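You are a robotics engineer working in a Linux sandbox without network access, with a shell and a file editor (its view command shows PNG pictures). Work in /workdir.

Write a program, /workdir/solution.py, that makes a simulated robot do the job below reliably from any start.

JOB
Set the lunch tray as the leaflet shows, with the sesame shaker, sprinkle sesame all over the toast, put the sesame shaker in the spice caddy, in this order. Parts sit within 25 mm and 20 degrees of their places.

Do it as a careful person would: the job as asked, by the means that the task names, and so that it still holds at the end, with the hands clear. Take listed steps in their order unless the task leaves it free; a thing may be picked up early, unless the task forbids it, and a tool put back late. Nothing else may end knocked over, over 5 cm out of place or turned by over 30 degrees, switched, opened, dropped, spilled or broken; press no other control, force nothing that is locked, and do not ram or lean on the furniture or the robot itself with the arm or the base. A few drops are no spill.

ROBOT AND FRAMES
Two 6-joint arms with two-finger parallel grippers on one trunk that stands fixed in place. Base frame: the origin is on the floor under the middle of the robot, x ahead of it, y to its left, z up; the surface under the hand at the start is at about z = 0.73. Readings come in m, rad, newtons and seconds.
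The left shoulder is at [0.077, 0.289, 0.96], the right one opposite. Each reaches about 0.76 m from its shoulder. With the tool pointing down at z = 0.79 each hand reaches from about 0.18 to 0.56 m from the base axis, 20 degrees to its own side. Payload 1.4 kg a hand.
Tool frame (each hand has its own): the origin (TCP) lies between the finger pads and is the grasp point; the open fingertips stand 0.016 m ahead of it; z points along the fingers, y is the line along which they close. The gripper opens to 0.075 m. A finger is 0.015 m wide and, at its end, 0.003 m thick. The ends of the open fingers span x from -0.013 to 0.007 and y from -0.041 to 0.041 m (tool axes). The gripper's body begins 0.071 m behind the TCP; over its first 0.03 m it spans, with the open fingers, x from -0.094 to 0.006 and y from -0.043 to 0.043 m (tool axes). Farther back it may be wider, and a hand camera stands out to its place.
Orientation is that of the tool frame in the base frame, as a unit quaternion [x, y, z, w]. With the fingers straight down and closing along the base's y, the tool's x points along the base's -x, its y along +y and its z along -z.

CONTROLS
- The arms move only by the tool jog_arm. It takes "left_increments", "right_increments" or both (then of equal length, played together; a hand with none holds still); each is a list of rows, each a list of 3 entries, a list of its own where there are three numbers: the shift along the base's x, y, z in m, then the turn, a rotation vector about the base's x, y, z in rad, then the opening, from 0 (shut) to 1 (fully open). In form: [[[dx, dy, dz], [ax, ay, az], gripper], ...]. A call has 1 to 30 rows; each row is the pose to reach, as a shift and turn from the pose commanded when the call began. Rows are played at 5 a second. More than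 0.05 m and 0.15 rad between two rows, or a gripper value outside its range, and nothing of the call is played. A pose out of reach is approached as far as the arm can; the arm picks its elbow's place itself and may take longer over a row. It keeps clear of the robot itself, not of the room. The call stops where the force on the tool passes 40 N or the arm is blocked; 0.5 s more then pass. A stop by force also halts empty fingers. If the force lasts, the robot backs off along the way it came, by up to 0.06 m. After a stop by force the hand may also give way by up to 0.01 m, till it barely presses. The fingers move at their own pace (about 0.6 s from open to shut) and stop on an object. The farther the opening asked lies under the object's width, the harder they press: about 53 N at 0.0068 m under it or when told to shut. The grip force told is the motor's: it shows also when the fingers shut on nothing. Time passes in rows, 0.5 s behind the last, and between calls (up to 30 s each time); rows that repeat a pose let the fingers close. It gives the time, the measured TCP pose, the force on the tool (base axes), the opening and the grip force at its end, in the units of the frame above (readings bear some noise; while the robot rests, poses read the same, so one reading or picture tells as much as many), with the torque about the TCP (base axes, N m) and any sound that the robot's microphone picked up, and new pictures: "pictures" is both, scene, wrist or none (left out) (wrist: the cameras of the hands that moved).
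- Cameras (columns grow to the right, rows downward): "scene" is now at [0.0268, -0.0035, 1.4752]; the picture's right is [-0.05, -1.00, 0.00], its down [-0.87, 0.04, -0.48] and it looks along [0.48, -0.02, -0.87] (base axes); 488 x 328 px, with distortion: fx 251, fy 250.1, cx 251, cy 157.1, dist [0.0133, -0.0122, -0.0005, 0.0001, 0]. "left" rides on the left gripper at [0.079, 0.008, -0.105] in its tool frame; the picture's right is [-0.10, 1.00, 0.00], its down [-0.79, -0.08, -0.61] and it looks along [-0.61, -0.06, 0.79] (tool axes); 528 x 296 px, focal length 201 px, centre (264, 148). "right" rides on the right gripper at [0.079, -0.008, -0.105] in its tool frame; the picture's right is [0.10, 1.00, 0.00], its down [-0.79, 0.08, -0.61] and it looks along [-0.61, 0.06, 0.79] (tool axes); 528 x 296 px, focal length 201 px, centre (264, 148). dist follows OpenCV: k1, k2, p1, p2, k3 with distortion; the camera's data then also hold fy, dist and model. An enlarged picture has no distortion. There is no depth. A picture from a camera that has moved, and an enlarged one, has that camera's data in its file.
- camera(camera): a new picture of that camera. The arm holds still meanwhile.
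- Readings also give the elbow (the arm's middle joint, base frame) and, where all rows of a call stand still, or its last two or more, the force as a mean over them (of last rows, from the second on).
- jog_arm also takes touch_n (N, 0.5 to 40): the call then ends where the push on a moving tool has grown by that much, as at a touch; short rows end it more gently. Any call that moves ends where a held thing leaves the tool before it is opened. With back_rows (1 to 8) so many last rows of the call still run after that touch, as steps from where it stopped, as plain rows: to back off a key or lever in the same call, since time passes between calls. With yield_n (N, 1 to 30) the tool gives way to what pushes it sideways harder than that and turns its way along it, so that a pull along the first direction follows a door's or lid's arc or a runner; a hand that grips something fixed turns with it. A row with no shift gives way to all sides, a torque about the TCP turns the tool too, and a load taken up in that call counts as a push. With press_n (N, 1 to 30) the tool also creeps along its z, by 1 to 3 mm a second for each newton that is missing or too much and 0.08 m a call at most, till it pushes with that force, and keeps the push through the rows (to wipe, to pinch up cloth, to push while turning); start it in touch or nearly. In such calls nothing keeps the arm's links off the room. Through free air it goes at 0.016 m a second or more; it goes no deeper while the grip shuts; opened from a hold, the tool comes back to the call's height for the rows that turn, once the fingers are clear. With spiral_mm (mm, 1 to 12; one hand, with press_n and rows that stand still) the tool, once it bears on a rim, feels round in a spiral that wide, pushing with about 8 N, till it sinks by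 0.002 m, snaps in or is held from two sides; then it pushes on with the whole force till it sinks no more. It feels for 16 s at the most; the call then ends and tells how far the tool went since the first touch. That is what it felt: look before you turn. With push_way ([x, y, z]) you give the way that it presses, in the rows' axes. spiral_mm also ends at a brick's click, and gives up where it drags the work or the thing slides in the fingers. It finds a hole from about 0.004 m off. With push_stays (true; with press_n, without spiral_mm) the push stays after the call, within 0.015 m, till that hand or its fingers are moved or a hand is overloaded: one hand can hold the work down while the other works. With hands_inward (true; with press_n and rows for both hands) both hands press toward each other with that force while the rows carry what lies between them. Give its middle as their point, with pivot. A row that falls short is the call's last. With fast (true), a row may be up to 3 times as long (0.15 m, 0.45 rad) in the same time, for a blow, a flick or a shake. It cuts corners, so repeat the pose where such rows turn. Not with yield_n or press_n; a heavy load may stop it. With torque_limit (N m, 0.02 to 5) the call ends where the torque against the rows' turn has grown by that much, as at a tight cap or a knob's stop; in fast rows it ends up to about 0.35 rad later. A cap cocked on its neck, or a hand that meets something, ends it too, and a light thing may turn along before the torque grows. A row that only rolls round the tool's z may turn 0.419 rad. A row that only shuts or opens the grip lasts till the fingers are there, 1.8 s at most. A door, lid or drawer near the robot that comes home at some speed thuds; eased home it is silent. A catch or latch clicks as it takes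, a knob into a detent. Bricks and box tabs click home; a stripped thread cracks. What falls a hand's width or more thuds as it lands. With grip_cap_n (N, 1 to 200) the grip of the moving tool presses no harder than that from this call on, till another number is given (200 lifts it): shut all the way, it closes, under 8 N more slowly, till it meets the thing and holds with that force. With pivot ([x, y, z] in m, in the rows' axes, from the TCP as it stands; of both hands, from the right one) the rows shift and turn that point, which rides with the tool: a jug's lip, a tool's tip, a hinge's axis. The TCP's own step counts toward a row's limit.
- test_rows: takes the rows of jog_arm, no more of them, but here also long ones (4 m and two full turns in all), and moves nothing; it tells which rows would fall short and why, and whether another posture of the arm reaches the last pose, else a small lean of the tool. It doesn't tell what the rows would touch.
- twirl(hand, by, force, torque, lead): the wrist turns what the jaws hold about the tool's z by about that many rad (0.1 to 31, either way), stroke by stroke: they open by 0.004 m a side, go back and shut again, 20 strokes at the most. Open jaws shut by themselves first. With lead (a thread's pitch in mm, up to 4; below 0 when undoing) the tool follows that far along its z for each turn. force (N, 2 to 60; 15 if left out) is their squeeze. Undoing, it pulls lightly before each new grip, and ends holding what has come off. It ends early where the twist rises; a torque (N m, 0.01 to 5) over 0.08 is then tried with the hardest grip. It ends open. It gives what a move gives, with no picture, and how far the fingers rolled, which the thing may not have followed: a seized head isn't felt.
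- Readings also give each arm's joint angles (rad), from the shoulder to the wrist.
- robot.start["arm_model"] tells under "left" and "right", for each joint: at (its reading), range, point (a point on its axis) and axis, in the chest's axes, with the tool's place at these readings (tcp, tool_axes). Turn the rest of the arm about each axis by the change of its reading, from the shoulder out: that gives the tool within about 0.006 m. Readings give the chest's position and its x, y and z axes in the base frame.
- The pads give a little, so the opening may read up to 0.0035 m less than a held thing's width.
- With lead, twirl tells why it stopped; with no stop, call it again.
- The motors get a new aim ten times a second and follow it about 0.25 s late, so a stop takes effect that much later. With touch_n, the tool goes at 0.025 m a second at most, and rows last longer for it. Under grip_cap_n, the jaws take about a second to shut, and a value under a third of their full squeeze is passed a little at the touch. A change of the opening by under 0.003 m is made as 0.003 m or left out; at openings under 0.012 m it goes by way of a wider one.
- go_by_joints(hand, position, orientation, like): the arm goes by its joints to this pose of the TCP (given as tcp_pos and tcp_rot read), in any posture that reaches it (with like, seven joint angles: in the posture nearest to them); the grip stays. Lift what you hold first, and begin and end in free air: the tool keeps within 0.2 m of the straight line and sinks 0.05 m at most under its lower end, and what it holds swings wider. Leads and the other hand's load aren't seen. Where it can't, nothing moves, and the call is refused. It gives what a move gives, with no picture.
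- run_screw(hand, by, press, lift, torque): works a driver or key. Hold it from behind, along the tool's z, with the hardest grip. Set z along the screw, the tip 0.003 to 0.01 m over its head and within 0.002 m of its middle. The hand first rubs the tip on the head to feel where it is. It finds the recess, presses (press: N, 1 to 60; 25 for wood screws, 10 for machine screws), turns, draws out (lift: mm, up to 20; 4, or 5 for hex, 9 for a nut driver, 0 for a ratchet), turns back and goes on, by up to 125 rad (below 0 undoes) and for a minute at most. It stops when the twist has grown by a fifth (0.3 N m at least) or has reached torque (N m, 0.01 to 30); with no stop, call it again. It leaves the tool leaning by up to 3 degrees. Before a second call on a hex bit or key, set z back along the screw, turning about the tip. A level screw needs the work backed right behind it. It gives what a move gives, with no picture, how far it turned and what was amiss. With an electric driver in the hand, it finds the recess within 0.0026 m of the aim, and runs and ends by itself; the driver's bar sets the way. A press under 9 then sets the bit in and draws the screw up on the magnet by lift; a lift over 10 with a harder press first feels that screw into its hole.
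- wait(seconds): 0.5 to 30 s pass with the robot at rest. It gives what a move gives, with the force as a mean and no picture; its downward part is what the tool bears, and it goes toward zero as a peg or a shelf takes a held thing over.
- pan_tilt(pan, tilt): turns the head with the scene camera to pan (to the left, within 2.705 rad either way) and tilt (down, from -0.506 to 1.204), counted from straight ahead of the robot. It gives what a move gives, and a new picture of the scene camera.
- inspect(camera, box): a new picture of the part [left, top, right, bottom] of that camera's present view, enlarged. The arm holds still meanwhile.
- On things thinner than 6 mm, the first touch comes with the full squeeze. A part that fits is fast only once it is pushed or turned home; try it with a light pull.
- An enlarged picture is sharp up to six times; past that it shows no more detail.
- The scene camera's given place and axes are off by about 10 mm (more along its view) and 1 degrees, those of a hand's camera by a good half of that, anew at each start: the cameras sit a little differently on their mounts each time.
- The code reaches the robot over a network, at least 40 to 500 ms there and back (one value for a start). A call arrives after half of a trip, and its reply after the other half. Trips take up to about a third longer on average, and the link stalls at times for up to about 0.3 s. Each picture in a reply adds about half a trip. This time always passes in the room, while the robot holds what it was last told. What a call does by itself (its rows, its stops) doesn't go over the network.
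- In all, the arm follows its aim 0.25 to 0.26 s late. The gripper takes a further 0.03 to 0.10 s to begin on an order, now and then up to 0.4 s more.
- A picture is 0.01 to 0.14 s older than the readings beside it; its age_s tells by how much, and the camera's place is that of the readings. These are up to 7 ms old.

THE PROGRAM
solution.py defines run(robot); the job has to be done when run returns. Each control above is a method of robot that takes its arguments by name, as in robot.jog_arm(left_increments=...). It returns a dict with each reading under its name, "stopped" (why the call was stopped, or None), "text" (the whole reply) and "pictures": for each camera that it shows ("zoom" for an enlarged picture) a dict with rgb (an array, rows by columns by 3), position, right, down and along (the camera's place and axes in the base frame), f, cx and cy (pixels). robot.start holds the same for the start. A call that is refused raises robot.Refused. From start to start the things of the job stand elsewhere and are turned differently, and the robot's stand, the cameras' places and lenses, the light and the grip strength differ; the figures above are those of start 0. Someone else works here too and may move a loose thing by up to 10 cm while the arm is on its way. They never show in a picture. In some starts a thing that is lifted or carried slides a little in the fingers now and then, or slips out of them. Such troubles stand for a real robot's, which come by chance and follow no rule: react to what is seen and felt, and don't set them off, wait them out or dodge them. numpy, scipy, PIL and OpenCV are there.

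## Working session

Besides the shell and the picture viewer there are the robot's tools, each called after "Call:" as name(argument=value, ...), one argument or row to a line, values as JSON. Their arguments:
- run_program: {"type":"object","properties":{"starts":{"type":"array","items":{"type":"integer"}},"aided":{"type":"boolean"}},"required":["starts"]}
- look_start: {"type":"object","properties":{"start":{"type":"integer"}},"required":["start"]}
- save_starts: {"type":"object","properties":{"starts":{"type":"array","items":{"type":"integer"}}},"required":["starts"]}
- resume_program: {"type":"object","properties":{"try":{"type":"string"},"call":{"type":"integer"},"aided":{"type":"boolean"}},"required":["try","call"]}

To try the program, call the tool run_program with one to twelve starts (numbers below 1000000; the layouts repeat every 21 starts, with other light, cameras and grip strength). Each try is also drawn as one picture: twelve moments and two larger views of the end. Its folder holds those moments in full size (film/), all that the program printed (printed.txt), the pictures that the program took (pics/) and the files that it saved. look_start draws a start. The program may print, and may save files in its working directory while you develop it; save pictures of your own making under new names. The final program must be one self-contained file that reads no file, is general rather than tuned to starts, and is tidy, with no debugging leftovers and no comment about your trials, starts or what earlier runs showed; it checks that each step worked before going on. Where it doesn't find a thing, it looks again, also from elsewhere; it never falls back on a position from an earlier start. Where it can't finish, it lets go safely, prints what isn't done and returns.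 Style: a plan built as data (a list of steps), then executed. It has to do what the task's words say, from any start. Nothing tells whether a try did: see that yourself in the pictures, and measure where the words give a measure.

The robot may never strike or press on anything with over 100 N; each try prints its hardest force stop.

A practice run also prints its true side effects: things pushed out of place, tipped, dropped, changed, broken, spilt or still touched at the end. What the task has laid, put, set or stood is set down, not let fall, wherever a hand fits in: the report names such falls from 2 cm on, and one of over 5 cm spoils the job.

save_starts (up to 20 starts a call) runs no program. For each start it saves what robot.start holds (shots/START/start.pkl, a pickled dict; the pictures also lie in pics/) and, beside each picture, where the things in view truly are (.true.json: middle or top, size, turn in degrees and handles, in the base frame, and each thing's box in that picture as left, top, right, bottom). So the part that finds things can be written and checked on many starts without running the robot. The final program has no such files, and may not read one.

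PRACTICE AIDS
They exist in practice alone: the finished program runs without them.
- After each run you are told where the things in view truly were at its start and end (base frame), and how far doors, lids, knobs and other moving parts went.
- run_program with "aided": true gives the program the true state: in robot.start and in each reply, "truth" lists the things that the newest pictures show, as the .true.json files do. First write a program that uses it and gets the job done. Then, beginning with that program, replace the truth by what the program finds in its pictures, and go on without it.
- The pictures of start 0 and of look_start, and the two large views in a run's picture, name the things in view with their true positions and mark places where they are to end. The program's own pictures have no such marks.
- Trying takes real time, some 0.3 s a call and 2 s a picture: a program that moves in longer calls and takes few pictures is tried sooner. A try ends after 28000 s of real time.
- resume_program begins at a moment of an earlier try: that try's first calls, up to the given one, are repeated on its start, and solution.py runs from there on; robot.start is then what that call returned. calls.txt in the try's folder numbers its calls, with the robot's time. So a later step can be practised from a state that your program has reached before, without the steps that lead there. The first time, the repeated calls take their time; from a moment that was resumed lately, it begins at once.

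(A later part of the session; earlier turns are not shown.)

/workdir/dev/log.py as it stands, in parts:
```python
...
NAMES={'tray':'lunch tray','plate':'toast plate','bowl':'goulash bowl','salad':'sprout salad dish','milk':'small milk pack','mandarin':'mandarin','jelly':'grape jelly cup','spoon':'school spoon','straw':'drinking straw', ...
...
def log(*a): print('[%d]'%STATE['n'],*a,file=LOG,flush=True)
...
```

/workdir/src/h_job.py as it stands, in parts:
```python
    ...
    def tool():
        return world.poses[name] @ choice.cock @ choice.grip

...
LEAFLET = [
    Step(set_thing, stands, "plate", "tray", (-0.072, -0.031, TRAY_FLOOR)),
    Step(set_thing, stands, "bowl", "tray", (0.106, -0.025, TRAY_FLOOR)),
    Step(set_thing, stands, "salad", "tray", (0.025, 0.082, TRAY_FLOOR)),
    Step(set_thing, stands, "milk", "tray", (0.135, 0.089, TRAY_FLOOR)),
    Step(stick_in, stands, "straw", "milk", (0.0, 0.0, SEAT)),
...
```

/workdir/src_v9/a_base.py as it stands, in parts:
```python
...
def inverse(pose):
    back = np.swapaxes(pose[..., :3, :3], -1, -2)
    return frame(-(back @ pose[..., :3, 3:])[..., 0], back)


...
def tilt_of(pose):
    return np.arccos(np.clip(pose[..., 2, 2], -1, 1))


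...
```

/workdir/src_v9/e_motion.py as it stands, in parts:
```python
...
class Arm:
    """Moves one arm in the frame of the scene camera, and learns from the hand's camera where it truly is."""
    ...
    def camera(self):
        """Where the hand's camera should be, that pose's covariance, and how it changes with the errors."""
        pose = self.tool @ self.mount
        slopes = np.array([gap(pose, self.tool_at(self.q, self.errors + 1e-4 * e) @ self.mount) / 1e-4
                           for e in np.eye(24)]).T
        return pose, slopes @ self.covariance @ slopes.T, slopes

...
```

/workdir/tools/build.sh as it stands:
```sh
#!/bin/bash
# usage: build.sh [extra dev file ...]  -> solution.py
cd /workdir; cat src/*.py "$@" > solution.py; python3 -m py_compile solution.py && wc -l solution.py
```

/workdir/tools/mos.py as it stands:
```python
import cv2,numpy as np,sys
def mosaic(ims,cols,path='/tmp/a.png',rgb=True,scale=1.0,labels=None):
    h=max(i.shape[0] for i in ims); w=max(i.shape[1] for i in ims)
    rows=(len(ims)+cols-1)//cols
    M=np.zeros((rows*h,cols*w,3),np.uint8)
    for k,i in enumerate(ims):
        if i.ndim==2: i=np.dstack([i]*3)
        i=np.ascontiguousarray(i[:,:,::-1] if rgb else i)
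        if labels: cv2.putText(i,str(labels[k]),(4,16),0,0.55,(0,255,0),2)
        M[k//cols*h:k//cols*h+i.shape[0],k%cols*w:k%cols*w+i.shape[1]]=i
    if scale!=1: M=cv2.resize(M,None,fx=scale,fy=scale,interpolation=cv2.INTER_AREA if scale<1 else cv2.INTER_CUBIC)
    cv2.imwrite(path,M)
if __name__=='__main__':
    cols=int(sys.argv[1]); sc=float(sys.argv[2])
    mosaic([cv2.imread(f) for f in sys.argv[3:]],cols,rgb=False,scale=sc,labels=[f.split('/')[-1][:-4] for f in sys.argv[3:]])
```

```bash
cd /workdir; for s in 91 44 59 78 1 10 13 144 29 37 6 67; do echo "== $s"; grep -E "seeds|dose" runs/055_start$s/log.txt | cut -c1-170 | head -24; done
```

```text
== 91
[375] seeds [0 0 0 0 0 0 0 0 0] n 53 on 15 
[398]   dose spots [4 3 0 1 2 3 4] tips [116.  118.4 121.  122.2 123.4 124.6 125.8] way [ 60. 340.] mouth [58. 73. 66. 67. 73. 76. 74.]
[401] seeds [3 0 0 1 2 0 0 4 0] n 84 on 36 
[424]   dose spots [5 4 1 2 3 4 5] tips [122.  124.4 127.  128.2 129.4 130.6 131.8] way [ 70. 350.] mouth [64. 67. 69. 77. 89. 89. 80.]
[427] seeds [30 28  1 55 50 54 18 15 47] n 604 on 450 
[444]   dose spots [7 2 2 7] tips [128.  130.4 133.  133.6] way [ 70. 350.] mouth [81. 78. 82. 97.]
[448] seeds [33 26  3 60 49 57 16 20 53] n 646 on 483 
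[484] seeds [40 23  2 61 43 49 17 21 50] n 632 on 469 
[499]   dose spots [2 2 2] tips [124.7 127.1 129.7] way [170. 260.] mouth [74. 78. 83.]
[502] seeds [32 28  2 59 49 56 15 20 52] n 647 on 484 
[519]   dose spots [6 2 2 6] tips [125.9 128.3 130.9 132.1] way [180. 260.] mouth [76. 81. 86. 88.]
[522] seeds [32 27  3 60 47 58 15 19 51] n 639 on 478 
[540]   dose spots [6 2 2 6] tips [128.3 130.7 133.3 134.5] way [190. 270.] mouth [81. 86. 90. 93.]
[543] seeds [33 28  2 60 50 57 21 20 50] n 664 on 488 
[559]   dose spots [2 2 2] tips [130.7 133.1 134.7] way [200. 280.] mouth [87. 91. 94.]
[562] seeds [34 28  2 61 50 54 21 22 51] n 664 on 488 
[578]   dose spots [2 2 2] tips [131.9 134.3 134.9] way [200. 280.] mouth [89. 94. 95.]
[581] seeds [35 28  2 60 53 55 20 20 49] n 656 on 482 
[616] seeds [43 28  2 58 49 49 22 25 52] n 647 on 476 
[631]   dose spots [2 2 2] tips [125.4 127.8 130.4] way [170. 260.] mouth [75. 79. 84.]
[634] seeds [43 29  4 56 43 52 22 20 48] n 658 on 481 
[649]   dose spots [2 2 2] tips [126.6 129.  131.6] way [180. 260.] mouth [77. 82. 86.]
[652] seeds [39 32  4 53 45 54 20 20 50] n 650 on 478 
[667]   dose spots [2 2 2] tips [127.8 130.2 132.8] way [180. 260.] mouth [80. 84. 89.]
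== 44
[370] seeds [0 0 0 0 0 0 0 0 0] n 48 on 1 
[393]   dose spots [4 3 0 1 2 3 4] tips [116.  118.4 121.  122.2 123.4 124.6 125.8] way [170.  60.] mouth [69. 76. 81. 81. 85. 87. 88.]
[396] seeds [0 4 0 0 0 1 0 0 0] n 68 on 10 
[419]   dose spots [5 4 0 2 3 4 5] tips [122.  124.4 127.  128.2 129.4 130.6 131.8] way [170.  70.] mouth [ 83.  88.  94.  96.  99.  99. 101.]
[422] seeds [8 6 2 1 3 1 2 2 1] n 101 on 39 
[445]   dose spots [7 6 2 3 5 6 7] tips [128.  130.4 132.8 132.8 132.8 132.8 132.8] way [170.  70.] mouth [ 96. 100. 104. 105. 103. 104. 104.]
[448] seeds [32 11  3 33  8 16  7 22 46] n 361 on 247 
[479] seeds [33 11  3 32 11 16  5 25 40] n 358 on 238 
[500]   dose spots [6 4 1 2 4 6] tips [121.  123.4 126.  127.2 128.4 129.6] way [170.  50.] mouth [67. 70. 75. 79. 79. 83.]
[503] seeds [33 24  4 31 10 28  9 25 42] n 393 on 275 
[525]   dose spots [6 4 2 4 6] tips [125.8 128.2 130.8 132.  133.2] way [70. 50.] mouth [76. 78. 85. 85. 89.]
[529] seeds [47 25 10 26 14 35 14 38 43] n 498 on 348 
[548]   dose spots [6 4 2 4 6] tips [129.4 131.8 134.4 135.6 136.8] way [200.  80.] mouth [ 87.  90.  96.  96. 100.]
[551] seeds [55 34 15 29 15 34 26 38 47] n 574 on 415 
[568]   dose spots [4 2 2 4] tips [133.  135.4 137.  137. ] way [200.  80.] mouth [ 92.  97. 100.  98.]
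[571] seeds [53 36 14 27 20 32 27 37 51] n 570 on 416 
== 59
[349] seeds [0 0 0 0 0 0 0 0 0] n 46 on 10 
[373]   dose spots [4 3 0 1 2 3 4] tips [116.  118.4 121.  122.2 123.4 124.6 125.8] way [60. 20.] mouth [61. 63. 68. 69. 73. 69. 70.]
[377] seeds [4 0 1 1 0 0 1 3 3] n 68 on 29 
[401]   dose spots [5 4 1 2 3 4 5] tips [122.  124.4 127.  128.2 129.4 130.6 131.8] way [60. 20.] mouth [68. 69. 73. 79. 73. 74. 77.]
[405] seeds [43 11  1  6 47 49 17  5 53] n 410 on 342 
[426]   dose spots [7 3 1 2 3 7] tips [128.  130.4 133.  133.9 134.8 135.6] way [60. 20.] mouth [ 79.  75.  78.  92.  84. 111.]
[429] seeds [53 11 23 19 51 53 23 34 52] n 597 on 483 
[445]   dose spots [1 1 1] tips [131.5 133.9 135.5] way [60. 20.] mouth [78. 80. 81.]
[448] seeds [56 14 26 17 55 58 26 32 52] n 604 on 490 
[465]   dose spots [1 1 1] tips [132.7 135.1 135.7] way [60. 20.] mouth [80. 82. 82.]
[469] seeds [54 14 27 16 52 53 27 31 50] n 618 on 484 
== 78
[371] seeds [0 0 0 0 0 0 0 0 0] n 42 on 3 
[394]   dose spots [4 3 0 1 2 3 4] tips [116.  118.4 121.  122.2 123.4 124.6 125.8] way [220.  20.] mouth [55. 60. 63. 62. 88. 67. 66.]
[398] seeds [ 4  2  3  1 47 21  1  0 19] n 206 on 146 
[422]   dose spots [7 6 1 2 3 6 7] tips [122.  124.4 127.  128.2 129.4 130.6 131.8] way [220.  20.] mouth [63. 65. 66. 94. 70. 87. 73.]
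[425] seeds [48 25 29  6 44 35 83 49 18] n 571 on 468 
[440]   dose spots [3 3 3] tips [128.  130.4 133. ] way [220.  20.] mouth [67. 69. 72.]
[444] seeds [51 26 34 14 49 38 85 57 24] n 638 on 523 
== 1
[385] seeds [0 0 0 0 0 0 0 0 0] n 51 on 15 
[408]   dose spots [4 3 0 1 2 3 4] tips [116.  118.4 121.  122.2 123.4 124.6 125.8] way [60. 10.] mouth [54. 69. 61. 62. 70. 76. 70.]
[411] seeds [10  2  6 16 21 14  0  7  8] n 214 on 146 
[434]   dose spots [8 7 1 2 6 7 8] tips [122.  124.4 127.  128.2 129.4 130.6 131.8] way [60. 10.] mouth [58. 70. 65. 75. 68. 85. 98.]
[437] seeds [18  6 11 15 20 20 13  9  7] n 277 on 195 
[460]   dose spots [8 7 1 2 6 7 8] tips [128.  130.4 133.  134.2 134.8 134.8 134.8] way [60. 10.] mouth [ 80.  84.  70.  90.  86. 106. 112.]
[464] seeds [43 12 20 31 24 24 32 38 19] n 484 on 383 
== 10
[409] seeds [0 0 0 0 0 0 0 0 0] n 44 on 1 
[432]   dose spots [4 3 0 1 2 3 4] tips [116.  118.4 121.  122.2 123.4 124.6 125.8] way [70. 10.] mouth [66. 68. 71. 83. 73. 75. 75.]
[435] seeds [ 7  2  3  1 37 26  1  2 17] n 201 on 128 
[458]   dose spots [7 6 1 2 3 6 7] tips [122.  124.4 127.  128.2 129.4 130.6 130.8] way [80. 20.] mouth [71. 73. 97. 81. 85. 90. 92.]
[461] seeds [41 23 36 15 39 29 53 33 25] n 562 on 419 
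== 13
[384] seeds [0 0 0 0 0 0 0 0 0] n 35 on 2 
[407]   dose spots [4 3 0 1 2 3 4] tips [116.  118.4 121.  122.2 123.4 124.6 125.8] way [60. 10.] mouth [57. 73. 65. 66. 73. 78. 68.]
[410] seeds [12  0  4 19 26  6  3  7 24] n 212 on 143 
[433]   dose spots [7 6 1 2 5 6 7] tips [122.  124.4 127.  128.2 129.4 130.6 131.8] way [220.  20.] mouth [64. 69. 67. 96. 70. 95. 78.]
[436] seeds [10  8  6 20 27 19  5  7 25] n 235 on 177 
[459]   dose spots [7 6 0 1 2 6 7] tips [128.  130.4 133.  134.2 135.4 135.8 135.8] way [220.  20.] mouth [ 69.  93.  74.  77. 105.  76.  93.]
[462] seeds [42 17 16 23 32 34 42 11 25] n 446 on 344 
== 144
[436] seeds [0 0 0 0 0 0 0 0 0] n 82 on 9 
[459]   dose spots [4 3 0 1 2 3 4] tips [116.  118.4 121.  122.2 123.4 124.6 125.8] way [80. 20.] mouth [58. 60. 63. 75. 66. 67. 68.]
[462] seeds [15  2  8 19 12 21  2 17 20] n 272 on 178 
[485]   dose spots [6 4 0 1 2 4 6] tips [122.  124.4 127.  128.2 129.4 130.6 131.8] way [70.  0.] mouth [68. 71. 73. 74. 75. 77. 78.]
[489] seeds [80 59 30 20 33 65 72 26 35] n 735 on 598 
== 29
[323] seeds [0 0 0 0 0 0 0 0 0] n 34 on 3 
[347]   dose spots [4 3 0 1 2 3 4] tips [116.  118.4 121.  122.2 123.4 124.6 125.8] way [50. 30.] mouth [65. 67. 70. 69. 70. 73. 74.]
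[351] seeds [10  3  3 15 23 17  3  8  9] n 184 on 126 
[375]   dose spots [8 7 1 2 6 7 8] tips [122.  124.4 127.  128.2 129.4 130.6 131.8] way [50. 30.] mouth [69. 71. 74. 75. 83. 77. 78.]
[379] seeds [53 22 45 13 22 30 56 39 23] n 532 on 417 
[395]   dose spots [3 3 3] tips [128.  130.4 133. ] way [50. 30.] mouth [74. 76. 78.]
[398] seeds [60 24 52 45 25 30 55 60 30] n 633 on 514 
== 37
[547] seeds [0 0 0 0 0 0 0 0 0] n 30 on 4 
[570]   dose spots [4 3 0 1 2 3 4] tips [116.  118.4 121.  122.2 123.4 124.6 125.8] way [230.  30.] mouth [65. 69. 72. 87. 88. 76. 77.]
[573] seeds [11  3 40 23 41 10 12 25 17] n 382 on 263 
[595]   dose spots [6 5 0 1 5 6] tips [122.  124.4 127.  128.  129.  130. ] way [230.  30.] mouth [85. 72. 77. 94. 90. 97.]
[598] seeds [58 48 42 25 39 53 30 31 19] n 620 on 476 
== 6
[446] seeds [0 0 0 0 0 0 0 0 0] n 28 on 3 
[472]   dose spots [4 3 0 1 2 3 4] tips [116.  118.4 121.  122.2 123.4 124.6 125.8] way [80. 20.] mouth [61. 63. 66. 86. 67. 70. 71.]
[476] seeds [8 0 6 7 0 1 3 6 2] n 66 on 44 
[499]   dose spots [8 6 1 4 5 6 8] tips [122.  124.4 127.  128.2 129.4 130.6 131.8] way [ 60. 350.] mouth [78. 80. 83. 84. 85. 86. 86.]
[502] seeds [39 31  8  8 24 42 25 17 20] n 390 on 312 
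[520]   dose spots [3 2 2 3] tips [128.  130.4 133.  134. ] way [ 60. 350.] mouth [82. 85. 87. 87.]
[523] seeds [45 30 29 22 25 38 27 34 32] n 506 on 398 
== 67
[408] seeds [0 0 0 0 0 0 0 0 0] n 26 on 2 
[432]   dose spots [4 3 0 1 2 3 4] tips [116.  118.4 121.  122.2 123.4 124.6 125.8] way [ 50. 340.] mouth [59. 62. 65. 74. 65. 68. 72.]
[436] seeds [ 8  1  2 17  6 16  0 16  7] n 158 on 113 
[460]   dose spots [8 6 1 2 4 6 8] tips [122.  124.4 127.  128.2 129.4 130.6 131.8] way [ 40. 320.] mouth [78. 80. 82. 83. 84. 90. 86.]
[464] seeds [44 49 22 21 17 32 48 29 16] n 520 on 398 
```

```bash
cd /workdir; cat dev/log.py; ls dev; cat runs/055_start91/printed.txt | head -30
```

```text
# ---- dev logging (not part of the final program)
import pickle,sys,traceback,time
NAMES={'tray':'lunch tray','plate':'toast plate','bowl':'goulash bowl','salad':'sprout salad dish','milk':'small milk pack','mandarin':'mandarin','jelly':'grape jelly cup','spoon':'school spoon','straw':'drinking straw','shaker':'sesame shaker','caddy':'caddy','toast':'honey toast','fallen shaker':'sesame shaker','fallen straw':'drinking straw','fallen milk':'small milk pack','fallen jelly':'grape jelly cup'}
np.set_printoptions(precision=1,suppress=True,linewidth=200)
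LOG=open('log.txt','w'); STATE={'n':0,'truth':{},'pic':0,'clock':0}
def log(*a): print('[%d]'%STATE['n'],*a,file=LOG,flush=True)
def _tr(r):
    for t in r.get('truth',None) or []:
        old=STATE['truth'].get(t['name']); STATE['truth'][t['name']]=t
        if old and t['name']!='honey toast' and NAMES.get(STATE.get('last'))!=t['name']:
            a,b=(np.array(x.get('centre',x.get('top'))) for x in (old,t))
            if np.linalg.norm(a-b)>0.005: log('  MOVED',t['name'],a*1000,'->',b*1000,'tilt',t.get('tilt'),'yaw',old.get('yaw'),t.get('yaw'))
T0=time.time(); WATCH=3000
class Watchdog(BaseException): pass
class Spy:
    def __init__(s,robot):
        s.r=robot; s.start=robot.start; s.Refused=robot.Refused; _tr(robot.start)
        if not all(h in s.start.get('pictures',{}) for h in SIDE):
            rs={h:robot.camera(camera=h) for h in SIDE}; s.start={**s.start,**rs['left'],'pictures':{h:rs[h]['pictures'][h] for h in SIDE}}
    def __getattr__(s,k):
        f=getattr(s.r,k)
        def g(**kw):
            if time.time()-T0>WATCH: log('WATCHDOG'); raise Watchdog()
            r=f(**kw); STATE['n']+=1; STATE['reply']=r; _tr(r)
            for h in SIDE:
                if h+'_force' in r: STATE[h]=np.array(r[h+'_force'])
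            extra=[l for l in r.get('text','').split('\n') if not l.startswith(('left_','right_','clock','chest','head','left joints','right joints'))]
            if k not in('inspect','camera','pan_tilt','test_rows') and (extra or r.get('stopped')): log('  !',k,r.get('stopped'),' | '.join(extra)[:300])
            return r
        return g
def truth_of(n):
    t=STATE['truth'].get(NAMES.get(n))
    return '' if not t else 'TRUE %s z0 %s tilt %s yaw %s'%(t.get('centre',t.get('top')),t.get('foot_top_z',[0])[0],t.get('tilt'),t.get('yaw'))
def overlay(view,poses,tag):
    im=np.clip(view.rgb,0,255).astype(np.uint8); im[view.blocked>0]=im[view.blocked>0]//4*3
    for name,col,pts,nrm in visible_edges(view,poses,list(poses)):
        for u in view.project(pts): cv2.circle(im,tuple(np.round(u*16).astype(int)),12,(0,255,255),-1,cv2.LINE_AA,4)
    cv2.putText(im,'%d %s'%(STATE['n'],tag),(4,28),0,0.45,(255,0,255),1,cv2.LINE_AA)
    cv2.imwrite('v%03d.jpg'%STATE['n'],im[...,::-1],[1,88])
def wrap_after(owner,name,after,before=None):
    f=getattr(owner,name) if not isinstance(owner,dict) else owner[name]
    def g(*a,**k):
        if before: before(*a,**k)
        out=f(*a,**k)
        if after: after(out,*a,**k)
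        return out
    if isinstance(owner,dict): owner[name]=g
    else: setattr(owner,name,g)
G=globals()
def _ti(self,*a): Exception.__init__(self,*a); log('TROUBLE',str(self))
Trouble.__init__=_ti
def _hv(out,w,arm,box=None): STATE['view']=out; STATE['before']=arm.tool; STATE['fits']=[]
wrap_after(World,'hand_view',_hv)
def _fit(out,*a,**k): STATE.setdefault('fits',[]).append(out)
wrap_after(G,'fit',_fit)
_look0=World.look
def _look(w,arm,target=None):
    try: return _look0(w,arm,target)
    finally:
        d=gap(STATE['before'],arm.tool)*1000; n=arm.held or target; s=''; seen={}
        for f in STATE['fits']: seen.update(f[1])
        if n in w.poses: s='%s pos %s tilt %.1f %s'%(n,w.poses[n][:3,3]*1000,np.degrees(tilt_of(w.poses[n])),truth_of(n))
        log('look',arm.hand[0],target,'d',d.round().astype(int),' '.join('%s %.2f/%d'%(k[:3],*v) for k,v in seen.items() if v[1]),'|',s)
        overlay(STATE['view'],w.shaped(),str(n))
World.look=_look
def _se(out,w,arm):
    m=STATE['fits'][-1][0]['milk']; st=arm.tool@inverse(arm.grip); v=STATE['view']
    cv2.imwrite('e%03d.png'%STATE['n'],cv2.getRectSubPix(np.clip(v.rgb,0,255).astype(np.uint8),(140,140),tuple(v.project(apply(m,[0,0,MILK_TOP]))))[...,::-1])
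    t=STATE['truth'].get(NAMES['straw'])
    log('end',out[0]*1000,'read z %.1f seen z %.1f'%((st-w.poses['milk'])[2,3]*1000-72,(st-m)[2,3]*1000-72),'F',STATE[arm.hand],t and 'true z %.0f tilt %s'%(t['foot_top_z'][0]*1000-806,t['tilt']))
wrap_after(G,'straw_end',_se)
wrap_after(G,'enter_hole',lambda out,*a: log('ENTER',out))
wrap_after(G,'sticks_out',lambda out,*a: log('sticks_out',out))
def _scan(out,w,view,names,camera=None):
    pickle.dump(dict(jpg=cv2.imencode('.jpg',np.clip(view.rgb,0,255).astype(np.uint8),[1,97])[1],blocked=np.packbits(view.blocked>0),pose=view.pose,f=view.f,centre=view.centre,poses=dict(w.poses),truth=dict(STATE['truth']),missing=set(w.missing)),open('s%03d.pkl'%STATE['n'],'wb'))
    log('scan missing',w.missing or '',' '.join('%s%.2f'%(k[:3],v) for k,v in STATE.pop('sc',{}).items())); overlay(view,{k:v for k,v in w.poses.items() if k in SHAPES},'scan')
wrap_after(World,'scan',_scan)
def _det(out,view,name,*a,**k): STATE.setdefault('sc',{})[name]=out[0]
wrap_after(G,'detect',_det)
def _reach(out,arm,tool,*a,**k):
    e=gap(arm.tool,tool)*1000
    if np.linalg.norm(e[:3])>2.5 or abs(STATE[arm.hand]).max()>7: log('  reach err',e,'F',STATE[arm.hand])
wrap_after(Arm,'reach',_reach)
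def _fing(out,arm,opening,force=200):
  if not 0.005<opening<0.011 or arm.squeeze>0.3: log('  fingers %.3f'%opening,'width %.4f'%arm.width,'grip',STATE['reply'][arm.hand+'_grip_force'],'F',STATE[arm.hand])
wrap_after(Arm,'fingers',_fing)
def _mount(out,view,tool,width): log('mount',None if out is None else gap(inverse(tool)@view.given,out)*1000)
wrap_after(G,'fit_mount',_mount)
def _take(w,name,c): STATE['last']=None; log('TAKE',name,c.arm.hand,'tilt %.0f'%(180-np.degrees(tilt_of(c.grip))),'at',c.grip[:3,3]*1000,'cock',rotvec(c.cock[:3,:3]).round(2).tolist(),'cost %.1f'%c.cost,'cpu %.0f'%time.process_time())
wrap_after(G,'grasp',None,_take)
def _hov(w,arm,*a,**k): STATE['last']=arm.held
wrap_after(G,'hover',None,_hov)
wrap_after(G,'choose_relay',lambda out,*a,**k: log('RELAY',None if out is None else out[:3,3]*1000))
wrap_after(G,'carry_route',lambda out,*a,**k: STATE.__setitem__('way',out))
wrap_after(G,'travel',lambda out,w,arm,g: out and log('  travel heights',(STATE['way'][2]-TABLE)*1000,'cost %.2f'%STATE['way'][0]))
def _specks(out,plan):
    im=np.clip(plan,0,255).astype(np.uint8); raw=im.copy()
    for u in out: im[u[1],u[0]]=(0,255,255)
    cv2.imwrite('t%03d.png'%STATE['n'],np.hstack([raw,im])[...,::-1]); STATE['specks']=out
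wrap_after(G,'specks',_specks)
def _bare(out,w):
    t=w.poses['toast']; s=STATE['specks']*0.0006+t[:2,3]-0.1; s=s[np.linalg.norm(s-w.poses['plate'][:2,3],axis=1)<0.083]
    on=(abs((s-t[:2,3])@t[:2,:2])<[0.058,0.052]).all(1); old=STATE.get('seeds'); STATE['seeds']=s; txt=''
    log('seeds',out,'n',len(s),'on',on.sum(),txt)
wrap_after(World,'seed_counts',_bare)
def _cl(out,*a): STATE['cl']=out
wrap_after(G,'cleared',_cl)
def _dose(out,w,arm,way,spots,tips):
    log('  dose spots',spots,'tips',np.degrees(tips),'way',np.degrees(way),'mouth',((apply(STATE['cl'][1:],[MOUTH])[:,0,2]-w.poses['toast'][2,3]-0.02)*1000).round())
wrap_after(G,'dose',_dose)
def _bp(out,views,name,point,poses,top):
    pose=out[1]; log('best_pose',len(views),'%.2f'%out[0],apply(pose,FALLS[name].length/2*UP)*1000,'tilt %.0f head %.0f'%(np.degrees(tilt_of(pose)),np.degrees(np.arctan2(pose[1,2],pose[0,2]))),truth_of(name))
    if len(views)>1:
        ims=[]
        for v in views:
            u=v.project(point); k=v.f/np.linalg.norm(point-v.pose[:3,3])*0.17; im=np.clip(v.rgb,0,255).astype(np.uint8)
            im=cv2.resize(cv2.getRectSubPix(im,(int(k),int(k)),tuple(u)),(260,260))
            for _,_,pts in FALLS[name].looks: cv2.polylines(im,[cv2.convexHull(np.int32((v.project(apply(pose,pts))-u)*260/int(k)+130))],True,(0,255,255),1)
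            ims.append(im)
        cv2.imwrite('f%03d.jpg'%STATE['n'],np.hstack(ims)[...,::-1])
        pickle.dump(dict(views=[dict(jpg=cv2.imencode('.jpg',np.clip(v.rgb,0,255).astype(np.uint8),[1,97])[1],blocked=np.packbits(v.blocked>0),pose=v.pose,f=v.f,centre=v.centre) for v in views],name=name,point=point,poses=dict(poses),top=top,truth=dict(STATE['truth'])),open('f%03d.pkl'%STATE['n'],'wb'))
wrap_after(G,'best_pose',_bp)
def _slid(out,view,name,pose,tool):
    g=gap(pose,out)
    if np.linalg.norm(g)>0.004: log('  SLID',name,'dz %.0f swing %.0f'%(((out@inverse(pose)@tool)-tool)[2,3]*1000,np.degrees(g[3:]@tool[:3,1])))
wrap_after(G,'slid',_slid)
wrap_after(G,'sits_firmly',lambda out,*a: out or log('  NOT FIRM'))
wrap_after(G,'lower_by_touch',None,lambda w,arm: log('BY TOUCH',arm.held,'width %.4f'%arm.width,arm.tool[:3,3]*1000))
wrap_after(G,'let_go',None,lambda w,arm,name,pose: log('  let go',name,arm.tool[:3,3]*1000,'F',STATE[arm.hand]))
wrap_after(G,'in_the_way',lambda out,*a: log('IN THE WAY',out))
_att0=attempt
def attempt(action,world,*a):
    def act(*b):
        try: action(*b)
        except Trouble: raise
        except Exception: log('TROUBLE CRASH',traceback.format_exc()[-700:]); raise
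    return _att0(act,world,*a)
_run0=run
def run(robot):
    try: _run0(Spy(robot))
    except Watchdog: print('watchdog')
    except Exception: print(traceback.format_exc()[-600:])
    log('END cpu %.0f'%time.process_time())
    T=STATE['truth']
    if 'lunch tray' in T:
        t=T['lunch tray']; y=np.radians(t['yaw']); y=np.radians(-125)+wrap(y+np.radians(125),np.pi); tr=frame(t['centre'],about(2,y))
        log('FINAL',' '.join('%s%s'%(s.thing[:3],((apply(inverse(tr),T[NAMES[s.thing]]['centre'])-s.place)[:2]*1000).round().astype(int)) for s in LEAFLET if s.anchor=='tray' and NAMES[s.thing] in T))
fric.py
kin0.py
leaflets.pkl
log.py
t_drop.py
t_drop2.py
t_fine.py
t_grip.py
t_hold.py
t_move.py
t_pour.py
t_resume.py
t_shape.py
t_straw.py
Trouble: the shaker gives too little sesame
Trouble: the shaker gives too little sesame
Trouble: the shaker gives too little sesame
Trouble: the shaker gives too little sesame
Trouble: the shaker gives too little sesame
Not done: sprinkle shaker, toast
```

```bash
cd /workdir; cat dev/t_pour.py; ls runs | awk -F_ '{print $1}' | uniq -c | tr '\n' ' '; ls runs/055_start91 | head -80 | tr '\n' ' '
```

```text
POUR_ANGLES=np.radians(np.linspace(0,136,18))
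def run(robot):
    w=World(Spy(robot)); robot=w.robot; w.taken={'straw','spoon'}
    def snap():
        toast=T0; middle=w.lens.project(toast[:3,3]+0.02*UP)
        box=np.r_[middle-[51,34],middle+[51,34]].astype(int).tolist()
        view=View(robot.inspect(camera='scene',box=box)['pictures']['zoom'],w.gains,w.eye)
        return view.plan_view(view.rgb,toast[2,3]+0.02,toast[:2,3]-0.1,(334,334),0.0006)
    try:
        w.survey(); T0=w.poses['toast'].copy()
        spots=apply(T0,TOAST_SPOTS)
        arm=fetch(w,'shaker',lambda: w.poses['caddy']@frame([0,0,CADDY_FLOOR]),lambda arm,grip: choose_pour(arm,grip,spots,w.poses)[0])
        cost,S=choose_pour(arm,arm.grip,spots,w.poses); log('cost',cost)
        travel(w,arm,shifted(S[0],-0.012*UP)); w.look(arm,'plate')
        tipping=arm.joints(S[:14]@arm.grip)[0]
        high0=arm.joints(shifted(S[0],0.05*UP)@arm.grip)[0]; away=high0+[-0.9,0,0,0,0,0]
        arm.follow(joint_line(arm.q,high0,away)); out=[dict(plan=snap(),toast=T0)]; arm.follow(joint_line(arm.q,high0,tipping[0]))
        for k,(deg,secs) in enumerate(((120,2),(124,2),(127,2),(130,2),(127,8),(130,0.5),(130,6),(133,2),(136,2))):
            arm.follow(tipping,0.03); sh=S[len(POUR_ANGLES)+k]
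            def at(d):
                R=turn(unit(np.cross(UP,sh[:3,2]))*np.radians(d-136))@sh[:3,:3]
                return frame(apply(sh,MOUTH)+0.0007*(136-d)*UP-R@MOUTH,R)
            q0,q1=(arm.joints(at(d)@arm.grip)[0] for d in (110,deg))
            arm.follow(joint_line(arm.q,q0),0.02); arm.follow(joint_line(arm.q,q1),0.02)
            robot.camera(camera=arm.hand); log('deg',deg,'model %.1f'%np.degrees(tilt_of(arm.tool@inverse(arm.grip))),truth_of('shaker'))
            robot.wait(seconds=secs)
            arm.follow(joint_line(arm.q,q0),0.03)
            arm.follow(tipping[::-1],0.03); arm.follow(joint_line(arm.q,high0,away))
            out.append(dict(plan=snap(),shakers=[at(deg)],amp=deg,n=secs))
            arm.follow(joint_line(arm.q,high0,tipping[0]))
        pickle.dump(out,open('pour.pkl','wb')); w.look(arm)
    except Exception: print(traceback.format_exc()[-500:])
      1 002       1 003       1 004       1 005       1 006      10 007       2 008       1 009       1 010       1 011       1 012       1 013       1 014       2 015       1 016       1 017       1 018       2 019       1 020       1 021       1 022       1 023       1 024       1 025       1 026       1 027       1 028       1 029       2 030       1 031       4 032       1 033       6 034       1 035       1 036       1 037       1 038       1 039       4 040       1 041       1 042       6 045       1 046       1 047       8 048       4 049      10 050       4 051      10 052      10 053       1 054      12 055 calls.txt e249.png e251.png e254.png f761.jpg f761.pkl f776.jpg f776.pkl f791.jpg f791.pkl f806.jpg f806.pkl f821.jpg f821.pkl film film.png log.txt pics printed.txt s010.pkl s086.pkl s119.pkl s151.pkl s188.pkl s265.pkl s295.pkl s330.pkl s360.pkl s467.pkl s601.pkl s746.pkl s752.pkl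 s767.pkl s782.pkl s797.pkl s812.pkl s855.pkl solution.py t375.png t401.png t427.png t448.png t484.png t502.png t522.png t543.png t562.png t581.png t616.png t634.png t652.png t670.png t689.png t708.png t727.png v010.jpg v014.jpg v016.jpg v018.jpg v024.jpg v026.jpg v028.jpg v032.jpg v036.jpg v046.jpg v050.jpg v053.jpg v056.jpg v060.jpg v064.jpg v068.jpg v072.jpg v086.jpg v089.jpg v091.jpg v098.jpg v101.jpg v105.jpg v119.jpg v122.jpg 
```

```bash
cd /workdir; grep -l -i "pour\|seed" runs/0{1,2,3}*/printed.txt runs/0{1,2,3}*/log.txt 2>/dev/null | tr '\n' ' '; python3 - <<'E'
import json,glob
f=glob.glob('shots/0/pics/*scene*.true.json')+glob.glob('shots/0/*scene*.true.json')
print(f)
for t in json.load(open(f[0])) if isinstance(json.load(open(f[0])),list) else json.load(open(f[0])).get('things',[]):
    if 'sesame' in t['name'] or 'toast' in t['name']: print(t)
E
```

```text
runs/013_start1/log.txt runs/014_start1/log.txt runs/036_start0/log.txt runs/037_start0/log.txt runs/038_start0/log.txt runs/039_start0/log.txt ['shots/0/pics/000_scene.true.json']
{'name': 'toast plate', 'centre': [0.366, 0.338, 0.74], 'size': [0.188, 0.188, 0.02], 'yaw': -78.0, 'tilt': 0, 'foot_top_z': [0.73, 0.75], 'box': [110, 160, 171, 216]}
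{'name': 'sesame shaker', 'centre': [0.607, 0.265, 0.773], 'size': [0.042, 0.042, 0.086], 'yaw': 20.0, 'tilt': 0, 'foot_top_z': [0.73, 0.816], 'box': [164, 110, 170, 123]}
{'name': 'honey toast', 'centre': [0.367, 0.338, 0.743], 'corners': [[0.318, 0.273, 0.747], [0.438, 0.305, 0.75], [0.415, 0.4, 0.739], [0.296, 0.378, 0.747]], 'top_z': 0.752, 'box': [122, 166, 162, 211]}
```

```bash
cd /workdir; grep -h "deg" runs/039_start0/log.txt runs/038_start0/log.txt | cut -c1-150 | head -30; ls runs/03{6,7,8,9}_start0/*.pkl; python3 - <<'E'
import pickle,sys,numpy as np,cv2
sys.path.insert(0,'tools')
from mos import mosaic
ims=[];labs=[]
for r in ('038','039'):
    try: o=pickle.load(open(f'runs/{r}_start0/pour.pkl','rb'))
    except Exception as e: print(r,e); continue
    for d in o:
        ims.append(np.clip(d['plan'],0,255).astype(np.uint8)); labs.append(f"{r} {d.get('amp')} {d.get('n')}")
print(len(ims))
mosaic(ims,5,'/tmp/a.png',labels=labs,scale=0.9)
E
```

```text
[40] deg 120 model 119.6 TRUE [0.34, -0.019, 0.863] z0 0.816 tilt 119 yaw 171.0
[52] deg 124 model 123.7 TRUE [0.369, 0.001, 0.864] z0 0.816 tilt 123 yaw 174.0
[64] deg 127 model 127.2 TRUE [0.399, 0.021, 0.869] z0 0.82 tilt 126 yaw 175.0
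[76] deg 130 model 129.9 TRUE [0.381, 0.05, 0.869] z0 0.819 tilt 129 yaw 177.0
[88] deg 127 model 127.1 TRUE [0.351, 0.03, 0.863] z0 0.813 tilt 126 yaw 175.0
[100] deg 130 model 129.8 TRUE [0.322, 0.012, 0.861] z0 0.811 tilt 129 yaw 177.0
[112] deg 130 model 129.7 TRUE [0.304, 0.04, 0.86] z0 0.811 tilt 128 yaw 176.0
[124] deg 133 model 133.1 TRUE [0.336, 0.059, 0.854] z0 0.803 tilt 131 yaw 178.0
[136] deg 136 model 136.2 TRUE [0.363, 0.08, 0.863] z0 0.811 tilt 134 yaw 179.0
runs/036_start0/pour.pkl
runs/036_start0/s007.pkl
runs/037_start0/pour.pkl
runs/037_start0/s007.pkl
runs/038_start0/pour.pkl
runs/038_start0/s007.pkl
runs/039_start0/s007.pkl
runs/039_start0/s050.pkl
runs/039_start0/s260.pkl
runs/039_start0/s273.pkl
runs/039_start0/s286.pkl
runs/039_start0/s301.pkl
runs/039_start0/s319.pkl
039 [Errno 2] No such file or directory: 'runs/039_start0/pour.pkl'
10
```

View /tmp/a.png

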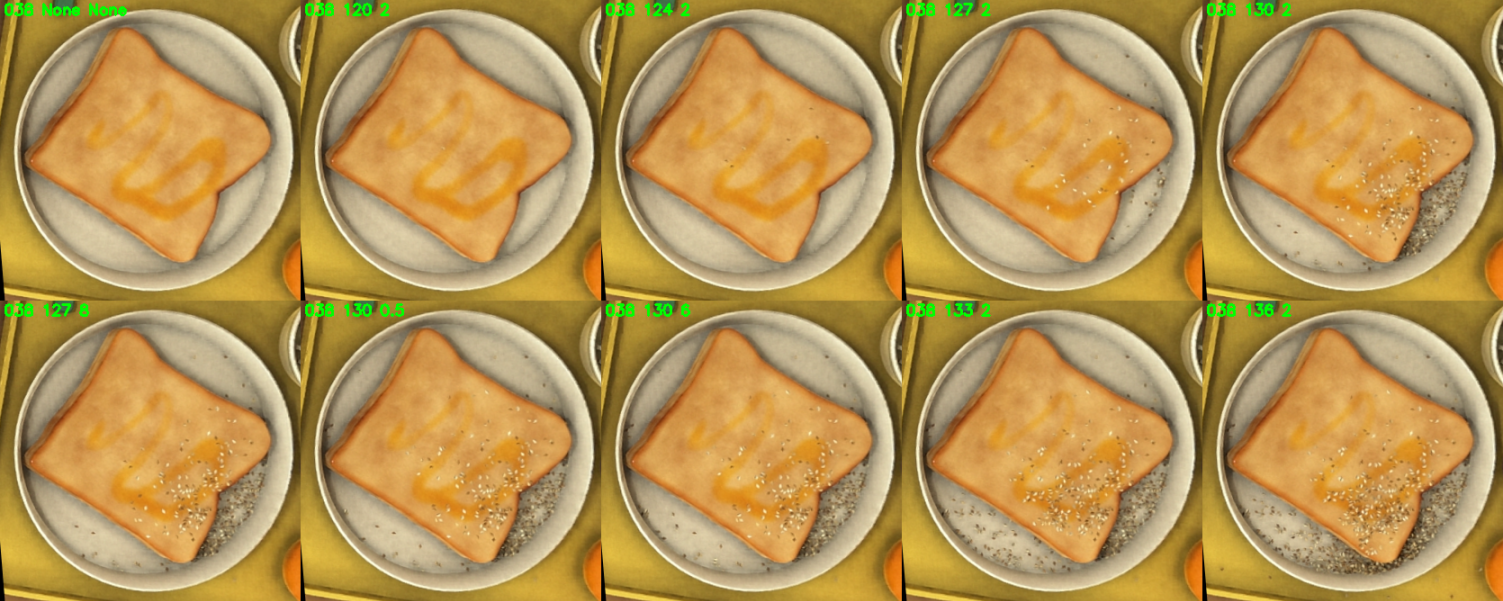

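```bash
cd /workdir; cat > dev/t_sp.py <<'E'

PLAN = [LEAFLET[0], *PLAN[-2:]]
_play0=Arm.play
def _play(arm,joints,rests=2,**o):
    def tell(tag):
        arm.robot.camera(camera=arm.hand); t=STATE['truth'][NAMES['shaker']]; sh=arm.tool@inverse(arm.grip)
        return '%s model %.1f true %s'%(tag,np.degrees(tilt_of(sh)),t['tilt'])
    a=tell('before') if o.get('fast') else ''
    r=_play0(arm,joints,rests,**o)
    if a: log('    shake',a,tell('after'),'clock %.1f'%r['clock'])
    return r
Arm.play=_play
E
tools/build.sh dev/log.py dev/t_sp.py
```

```text
2345 solution.py
```

Call:
run_program(
  starts=[91,1,13,44],
  aided=true,
)

```text
start 91: the program ran to its end; ended at 337 s after 190 calls; force stops 0; side effects: none; picture: runs/056_start91/film.png
truly, at the start (base frame, m): lunch tray middle [0.376, 0.003, 0.738], turned -88.0 degrees; toast plate middle [0.294, 0.336, 0.74], turned -88.0 degrees; goulash bowl middle [0.253, -0.275, 0.758], turned -15.0 degrees; sprout salad dish middle [0.67, -0.306, 0.747], turned -99.0 degrees; small milk pack middle [0.612, -0.432, 0.766], turned 90.0 degrees; mandarin middle [0.327, -0.424, 0.75], turned 113.0 degrees; grape jelly cup middle [0.241, -0.476, 0.747], turned 150.0 degrees; school spoon middle [0.446, -0.392, 0.746], turned -122.0 degrees; drinking straw middle [0.419, -0.258, 0.797], turned -61.0 degrees; sesame shaker middle [0.523, 0.277, 0.773], turned 83.0 degrees; honey toast middle [0.294, 0.335, 0.743]; caddy top [0.474, 0.404, 0.735], turned -106.0 degrees; spoon rest middle [0.45, -0.385, 0.736], turned -122.0 degrees; straw holder middle [0.419, -0.258, 0.747], turned -61.0 degrees
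truly, at the end (base frame, m): lunch tray middle [0.376, 0.003, 0.738], turned -88.0 degrees; toast plate middle [0.343, 0.075, 0.744], turned -105.0 degrees; goulash bowl middle [0.253, -0.275, 0.758], turned -15.0 degrees; sprout salad dish middle [0.67, -0.306, 0.747], turned -99.0 degrees; small milk pack middle [0.612, -0.432, 0.766], turned 90.0 degrees; mandarin middle [0.327, -0.424, 0.75], turned 113.0 degrees; grape jelly cup middle [0.241, -0.476, 0.747], turned 150.0 degrees; school spoon middle [0.446, -0.392, 0.746], turned -122.0 degrees; drinking straw middle [0.419, -0.258, 0.797], turned -61.0 degrees; sesame shaker middle [0.477, 0.404, 0.778], turned 37.0 degrees; honey toast middle [0.342, 0.076, 0.747]; caddy top [0.474, 0.404, 0.735], turned -106.0 degrees

start 1: the program ran to its end; ended at 433 s after 238 calls; force stops 0; side effects: none; picture: runs/056_start1/film.png
truly, at the start (base frame, m): lunch tray middle [0.356, 0.016, 0.738], turned 91.0 degrees; toast plate middle [0.295, 0.332, 0.74], turned -84.0 degrees; goulash bowl middle [0.277, -0.272, 0.758], turned 10.0 degrees; sprout salad dish middle [0.424, -0.232, 0.747], turned -94.0 degrees; small milk pack middle [0.283, -0.538, 0.766], turned -42.0 degrees; mandarin middle [0.266, -0.457, 0.75], turned 178.0 degrees; grape jelly cup middle [0.625, -0.389, 0.747], turned 27.0 degrees; school spoon middle [0.463, -0.371, 0.746], turned -95.0 degrees; drinking straw middle [0.603, -0.226, 0.797], turned -68.0 degrees; sesame shaker middle [0.517, 0.245, 0.773], turned -145.0 degrees; honey toast middle [0.296, 0.332, 0.743]; caddy top [0.478, 0.384, 0.735], turned -67.0 degrees; spice caddy middle [0.478, 0.384, 0.741], turned -67.0 degrees; spoon rest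 middle [0.463, -0.364, 0.736], turned -95.0 degrees; school lunch leaflet middle [0.71, 0.065, 0.863], turned -81.0 degrees; straw holder middle [0.603, -0.226, 0.747], turned -68.0 degrees
truly, at the end (base frame, m): lunch tray middle [0.356, 0.016, 0.738], turned 91.0 degrees; toast plate middle [0.324, 0.087, 0.744], turned -70.0 degrees; goulash bowl middle [0.277, -0.272, 0.758], turned 10.0 degrees; sprout salad dish middle [0.424, -0.232, 0.747], turned -94.0 degrees; small milk pack middle [0.283, -0.538, 0.766], turned -42.0 degrees; mandarin middle [0.266, -0.457, 0.75], turned 178.0 degrees; grape jelly cup middle [0.625, -0.389, 0.747], turned 27.0 degrees; school spoon middle [0.463, -0.371, 0.746], turned -95.0 degrees; drinking straw middle [0.603, -0.226, 0.797], turned -68.0 degrees; sesame shaker middle [0.487, 0.383, 0.778], turned -126.0 degrees; honey toast middle [0.326, 0.085, 0.747]; caddy top [0.478, 0.384, 0.735], turned -67.0 degrees
Slip: the plate slipped out of the fingers

start 13: the program ran to its end; ended at 1023 s after 528 calls; force stops 0; side effects: none; picture: runs/056_start13/film.png
truly, at the start (base frame, m): lunch tray middle [0.414, -0.006, 0.738], turned -83.0 degrees; toast plate middle [0.292, 0.313, 0.74], turned -90.0 degrees; goulash bowl middle [0.281, -0.298, 0.758], turned -85.0 degrees; sprout salad dish middle [0.415, -0.265, 0.747], turned -90.0 degrees; small milk pack middle [0.311, -0.498, 0.766], turned 139.0 degrees; mandarin middle [0.213, -0.501, 0.75], turned -58.0 degrees; grape jelly cup middle [0.675, -0.297, 0.747], turned 125.0 degrees; school spoon middle [0.439, -0.431, 0.746], turned -83.0 degrees; drinking straw middle [0.534, -0.264, 0.797], turned -61.0 degrees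; sesame shaker middle [0.573, 0.237, 0.773], turned -110.0 degrees; honey toast middle [0.292, 0.313, 0.743]; caddy top [0.528, 0.344, 0.735], turned -94.0 degrees; straw holder middle [0.534, -0.264, 0.747], turned -61.0 degrees; spoon rest middle [0.438, -0.423, 0.736], turned -83.0 degrees
truly, at the end (base frame, m): lunch tray middle [0.414, -0.006, 0.738], turned -83.0 degrees; toast plate middle [0.372, 0.058, 0.744], turned -102.0 degrees; goulash bowl middle [0.281, -0.298, 0.758], turned -85.0 degrees; sprout salad dish middle [0.415, -0.265, 0.747], turned -90.0 degrees; small milk pack middle [0.311, -0.498, 0.766], turned 139.0 degrees; mandarin middle [0.213, -0.501, 0.75], turned -58.0 degrees; grape jelly cup middle [0.675, -0.297, 0.747], turned 125.0 degrees; school spoon middle [0.439, -0.431, 0.746], turned -83.0 degrees; drinking straw middle [0.534, -0.264, 0.797], turned -61.0 degrees; sesame shaker middle [0.543, 0.338, 0.778], turned -15.0 degrees; honey toast middle [0.373, 0.058, 0.747]; caddy top [0.531, 0.344, 0.735], turned -94.0 degrees

start 44: the program ran to its end; ended at 1524 s after 768 calls; force stops 0; side effects: none; picture: runs/056_start44/film.png
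truly, at the start (base frame, m): lunch tray middle [0.376, -0.103, 0.738], turned -92.0 degrees; toast plate middle [0.321, 0.273, 0.74], turned -90.0 degrees; goulash bowl middle [0.268, -0.386, 0.758], turned -12.0 degrees; sprout salad dish middle [0.404, -0.391, 0.747], turned -92.0 degrees; small milk pack middle [0.406, -0.497, 0.766], turned -64.0 degrees; mandarin middle [0.375, -0.59, 0.75], turned -21.0 degrees; grape jelly cup middle [0.59, -0.416, 0.747], turned 43.0 degrees; school spoon middle [0.503, -0.443, 0.746], turned -100.0 degrees; drinking straw middle [0.579, -0.337, 0.797], turned -78.0 degrees; sesame shaker middle [0.527, 0.173, 0.773], turned 4.0 degrees; honey toast middle [0.321, 0.273, 0.743]; caddy top [0.538, 0.283, 0.735], turned -99.0 degrees; spoon rest middle [0.504, -0.435, 0.736], turned -100.0 degrees; spice caddy middle [0.538, 0.283, 0.741], turned -99.0 degrees
truly, at the end (base frame, m): lunch tray middle [0.376, -0.103, 0.738], turned -92.0 degrees; toast plate middle [0.349, -0.028, 0.744], turned -94.0 degrees; goulash bowl middle [0.268, -0.386, 0.758], turned -12.0 degrees; sprout salad dish middle [0.404, -0.391, 0.747], turned -92.0 degrees; small milk pack middle [0.406, -0.497, 0.766], turned -64.0 degrees; mandarin middle [0.375, -0.59, 0.75], turned -21.0 degrees; grape jelly cup middle [0.59, -0.416, 0.747], turned 43.0 degrees; school spoon middle [0.503, -0.443, 0.746], turned -100.0 degrees; drinking straw middle [0.579, -0.337, 0.797], turned -78.0 degrees; sesame shaker middle [0.536, 0.277, 0.778], turned -146.0 degrees; honey toast middle [0.348, -0.029, 0.747]; caddy top [0.538, 0.283, 0.735], turned -99.0 degrees
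Trouble: the shaker gives too little sesame
Trouble: the shaker gives too little sesame
Not done: sprinkle shaker, toast
```

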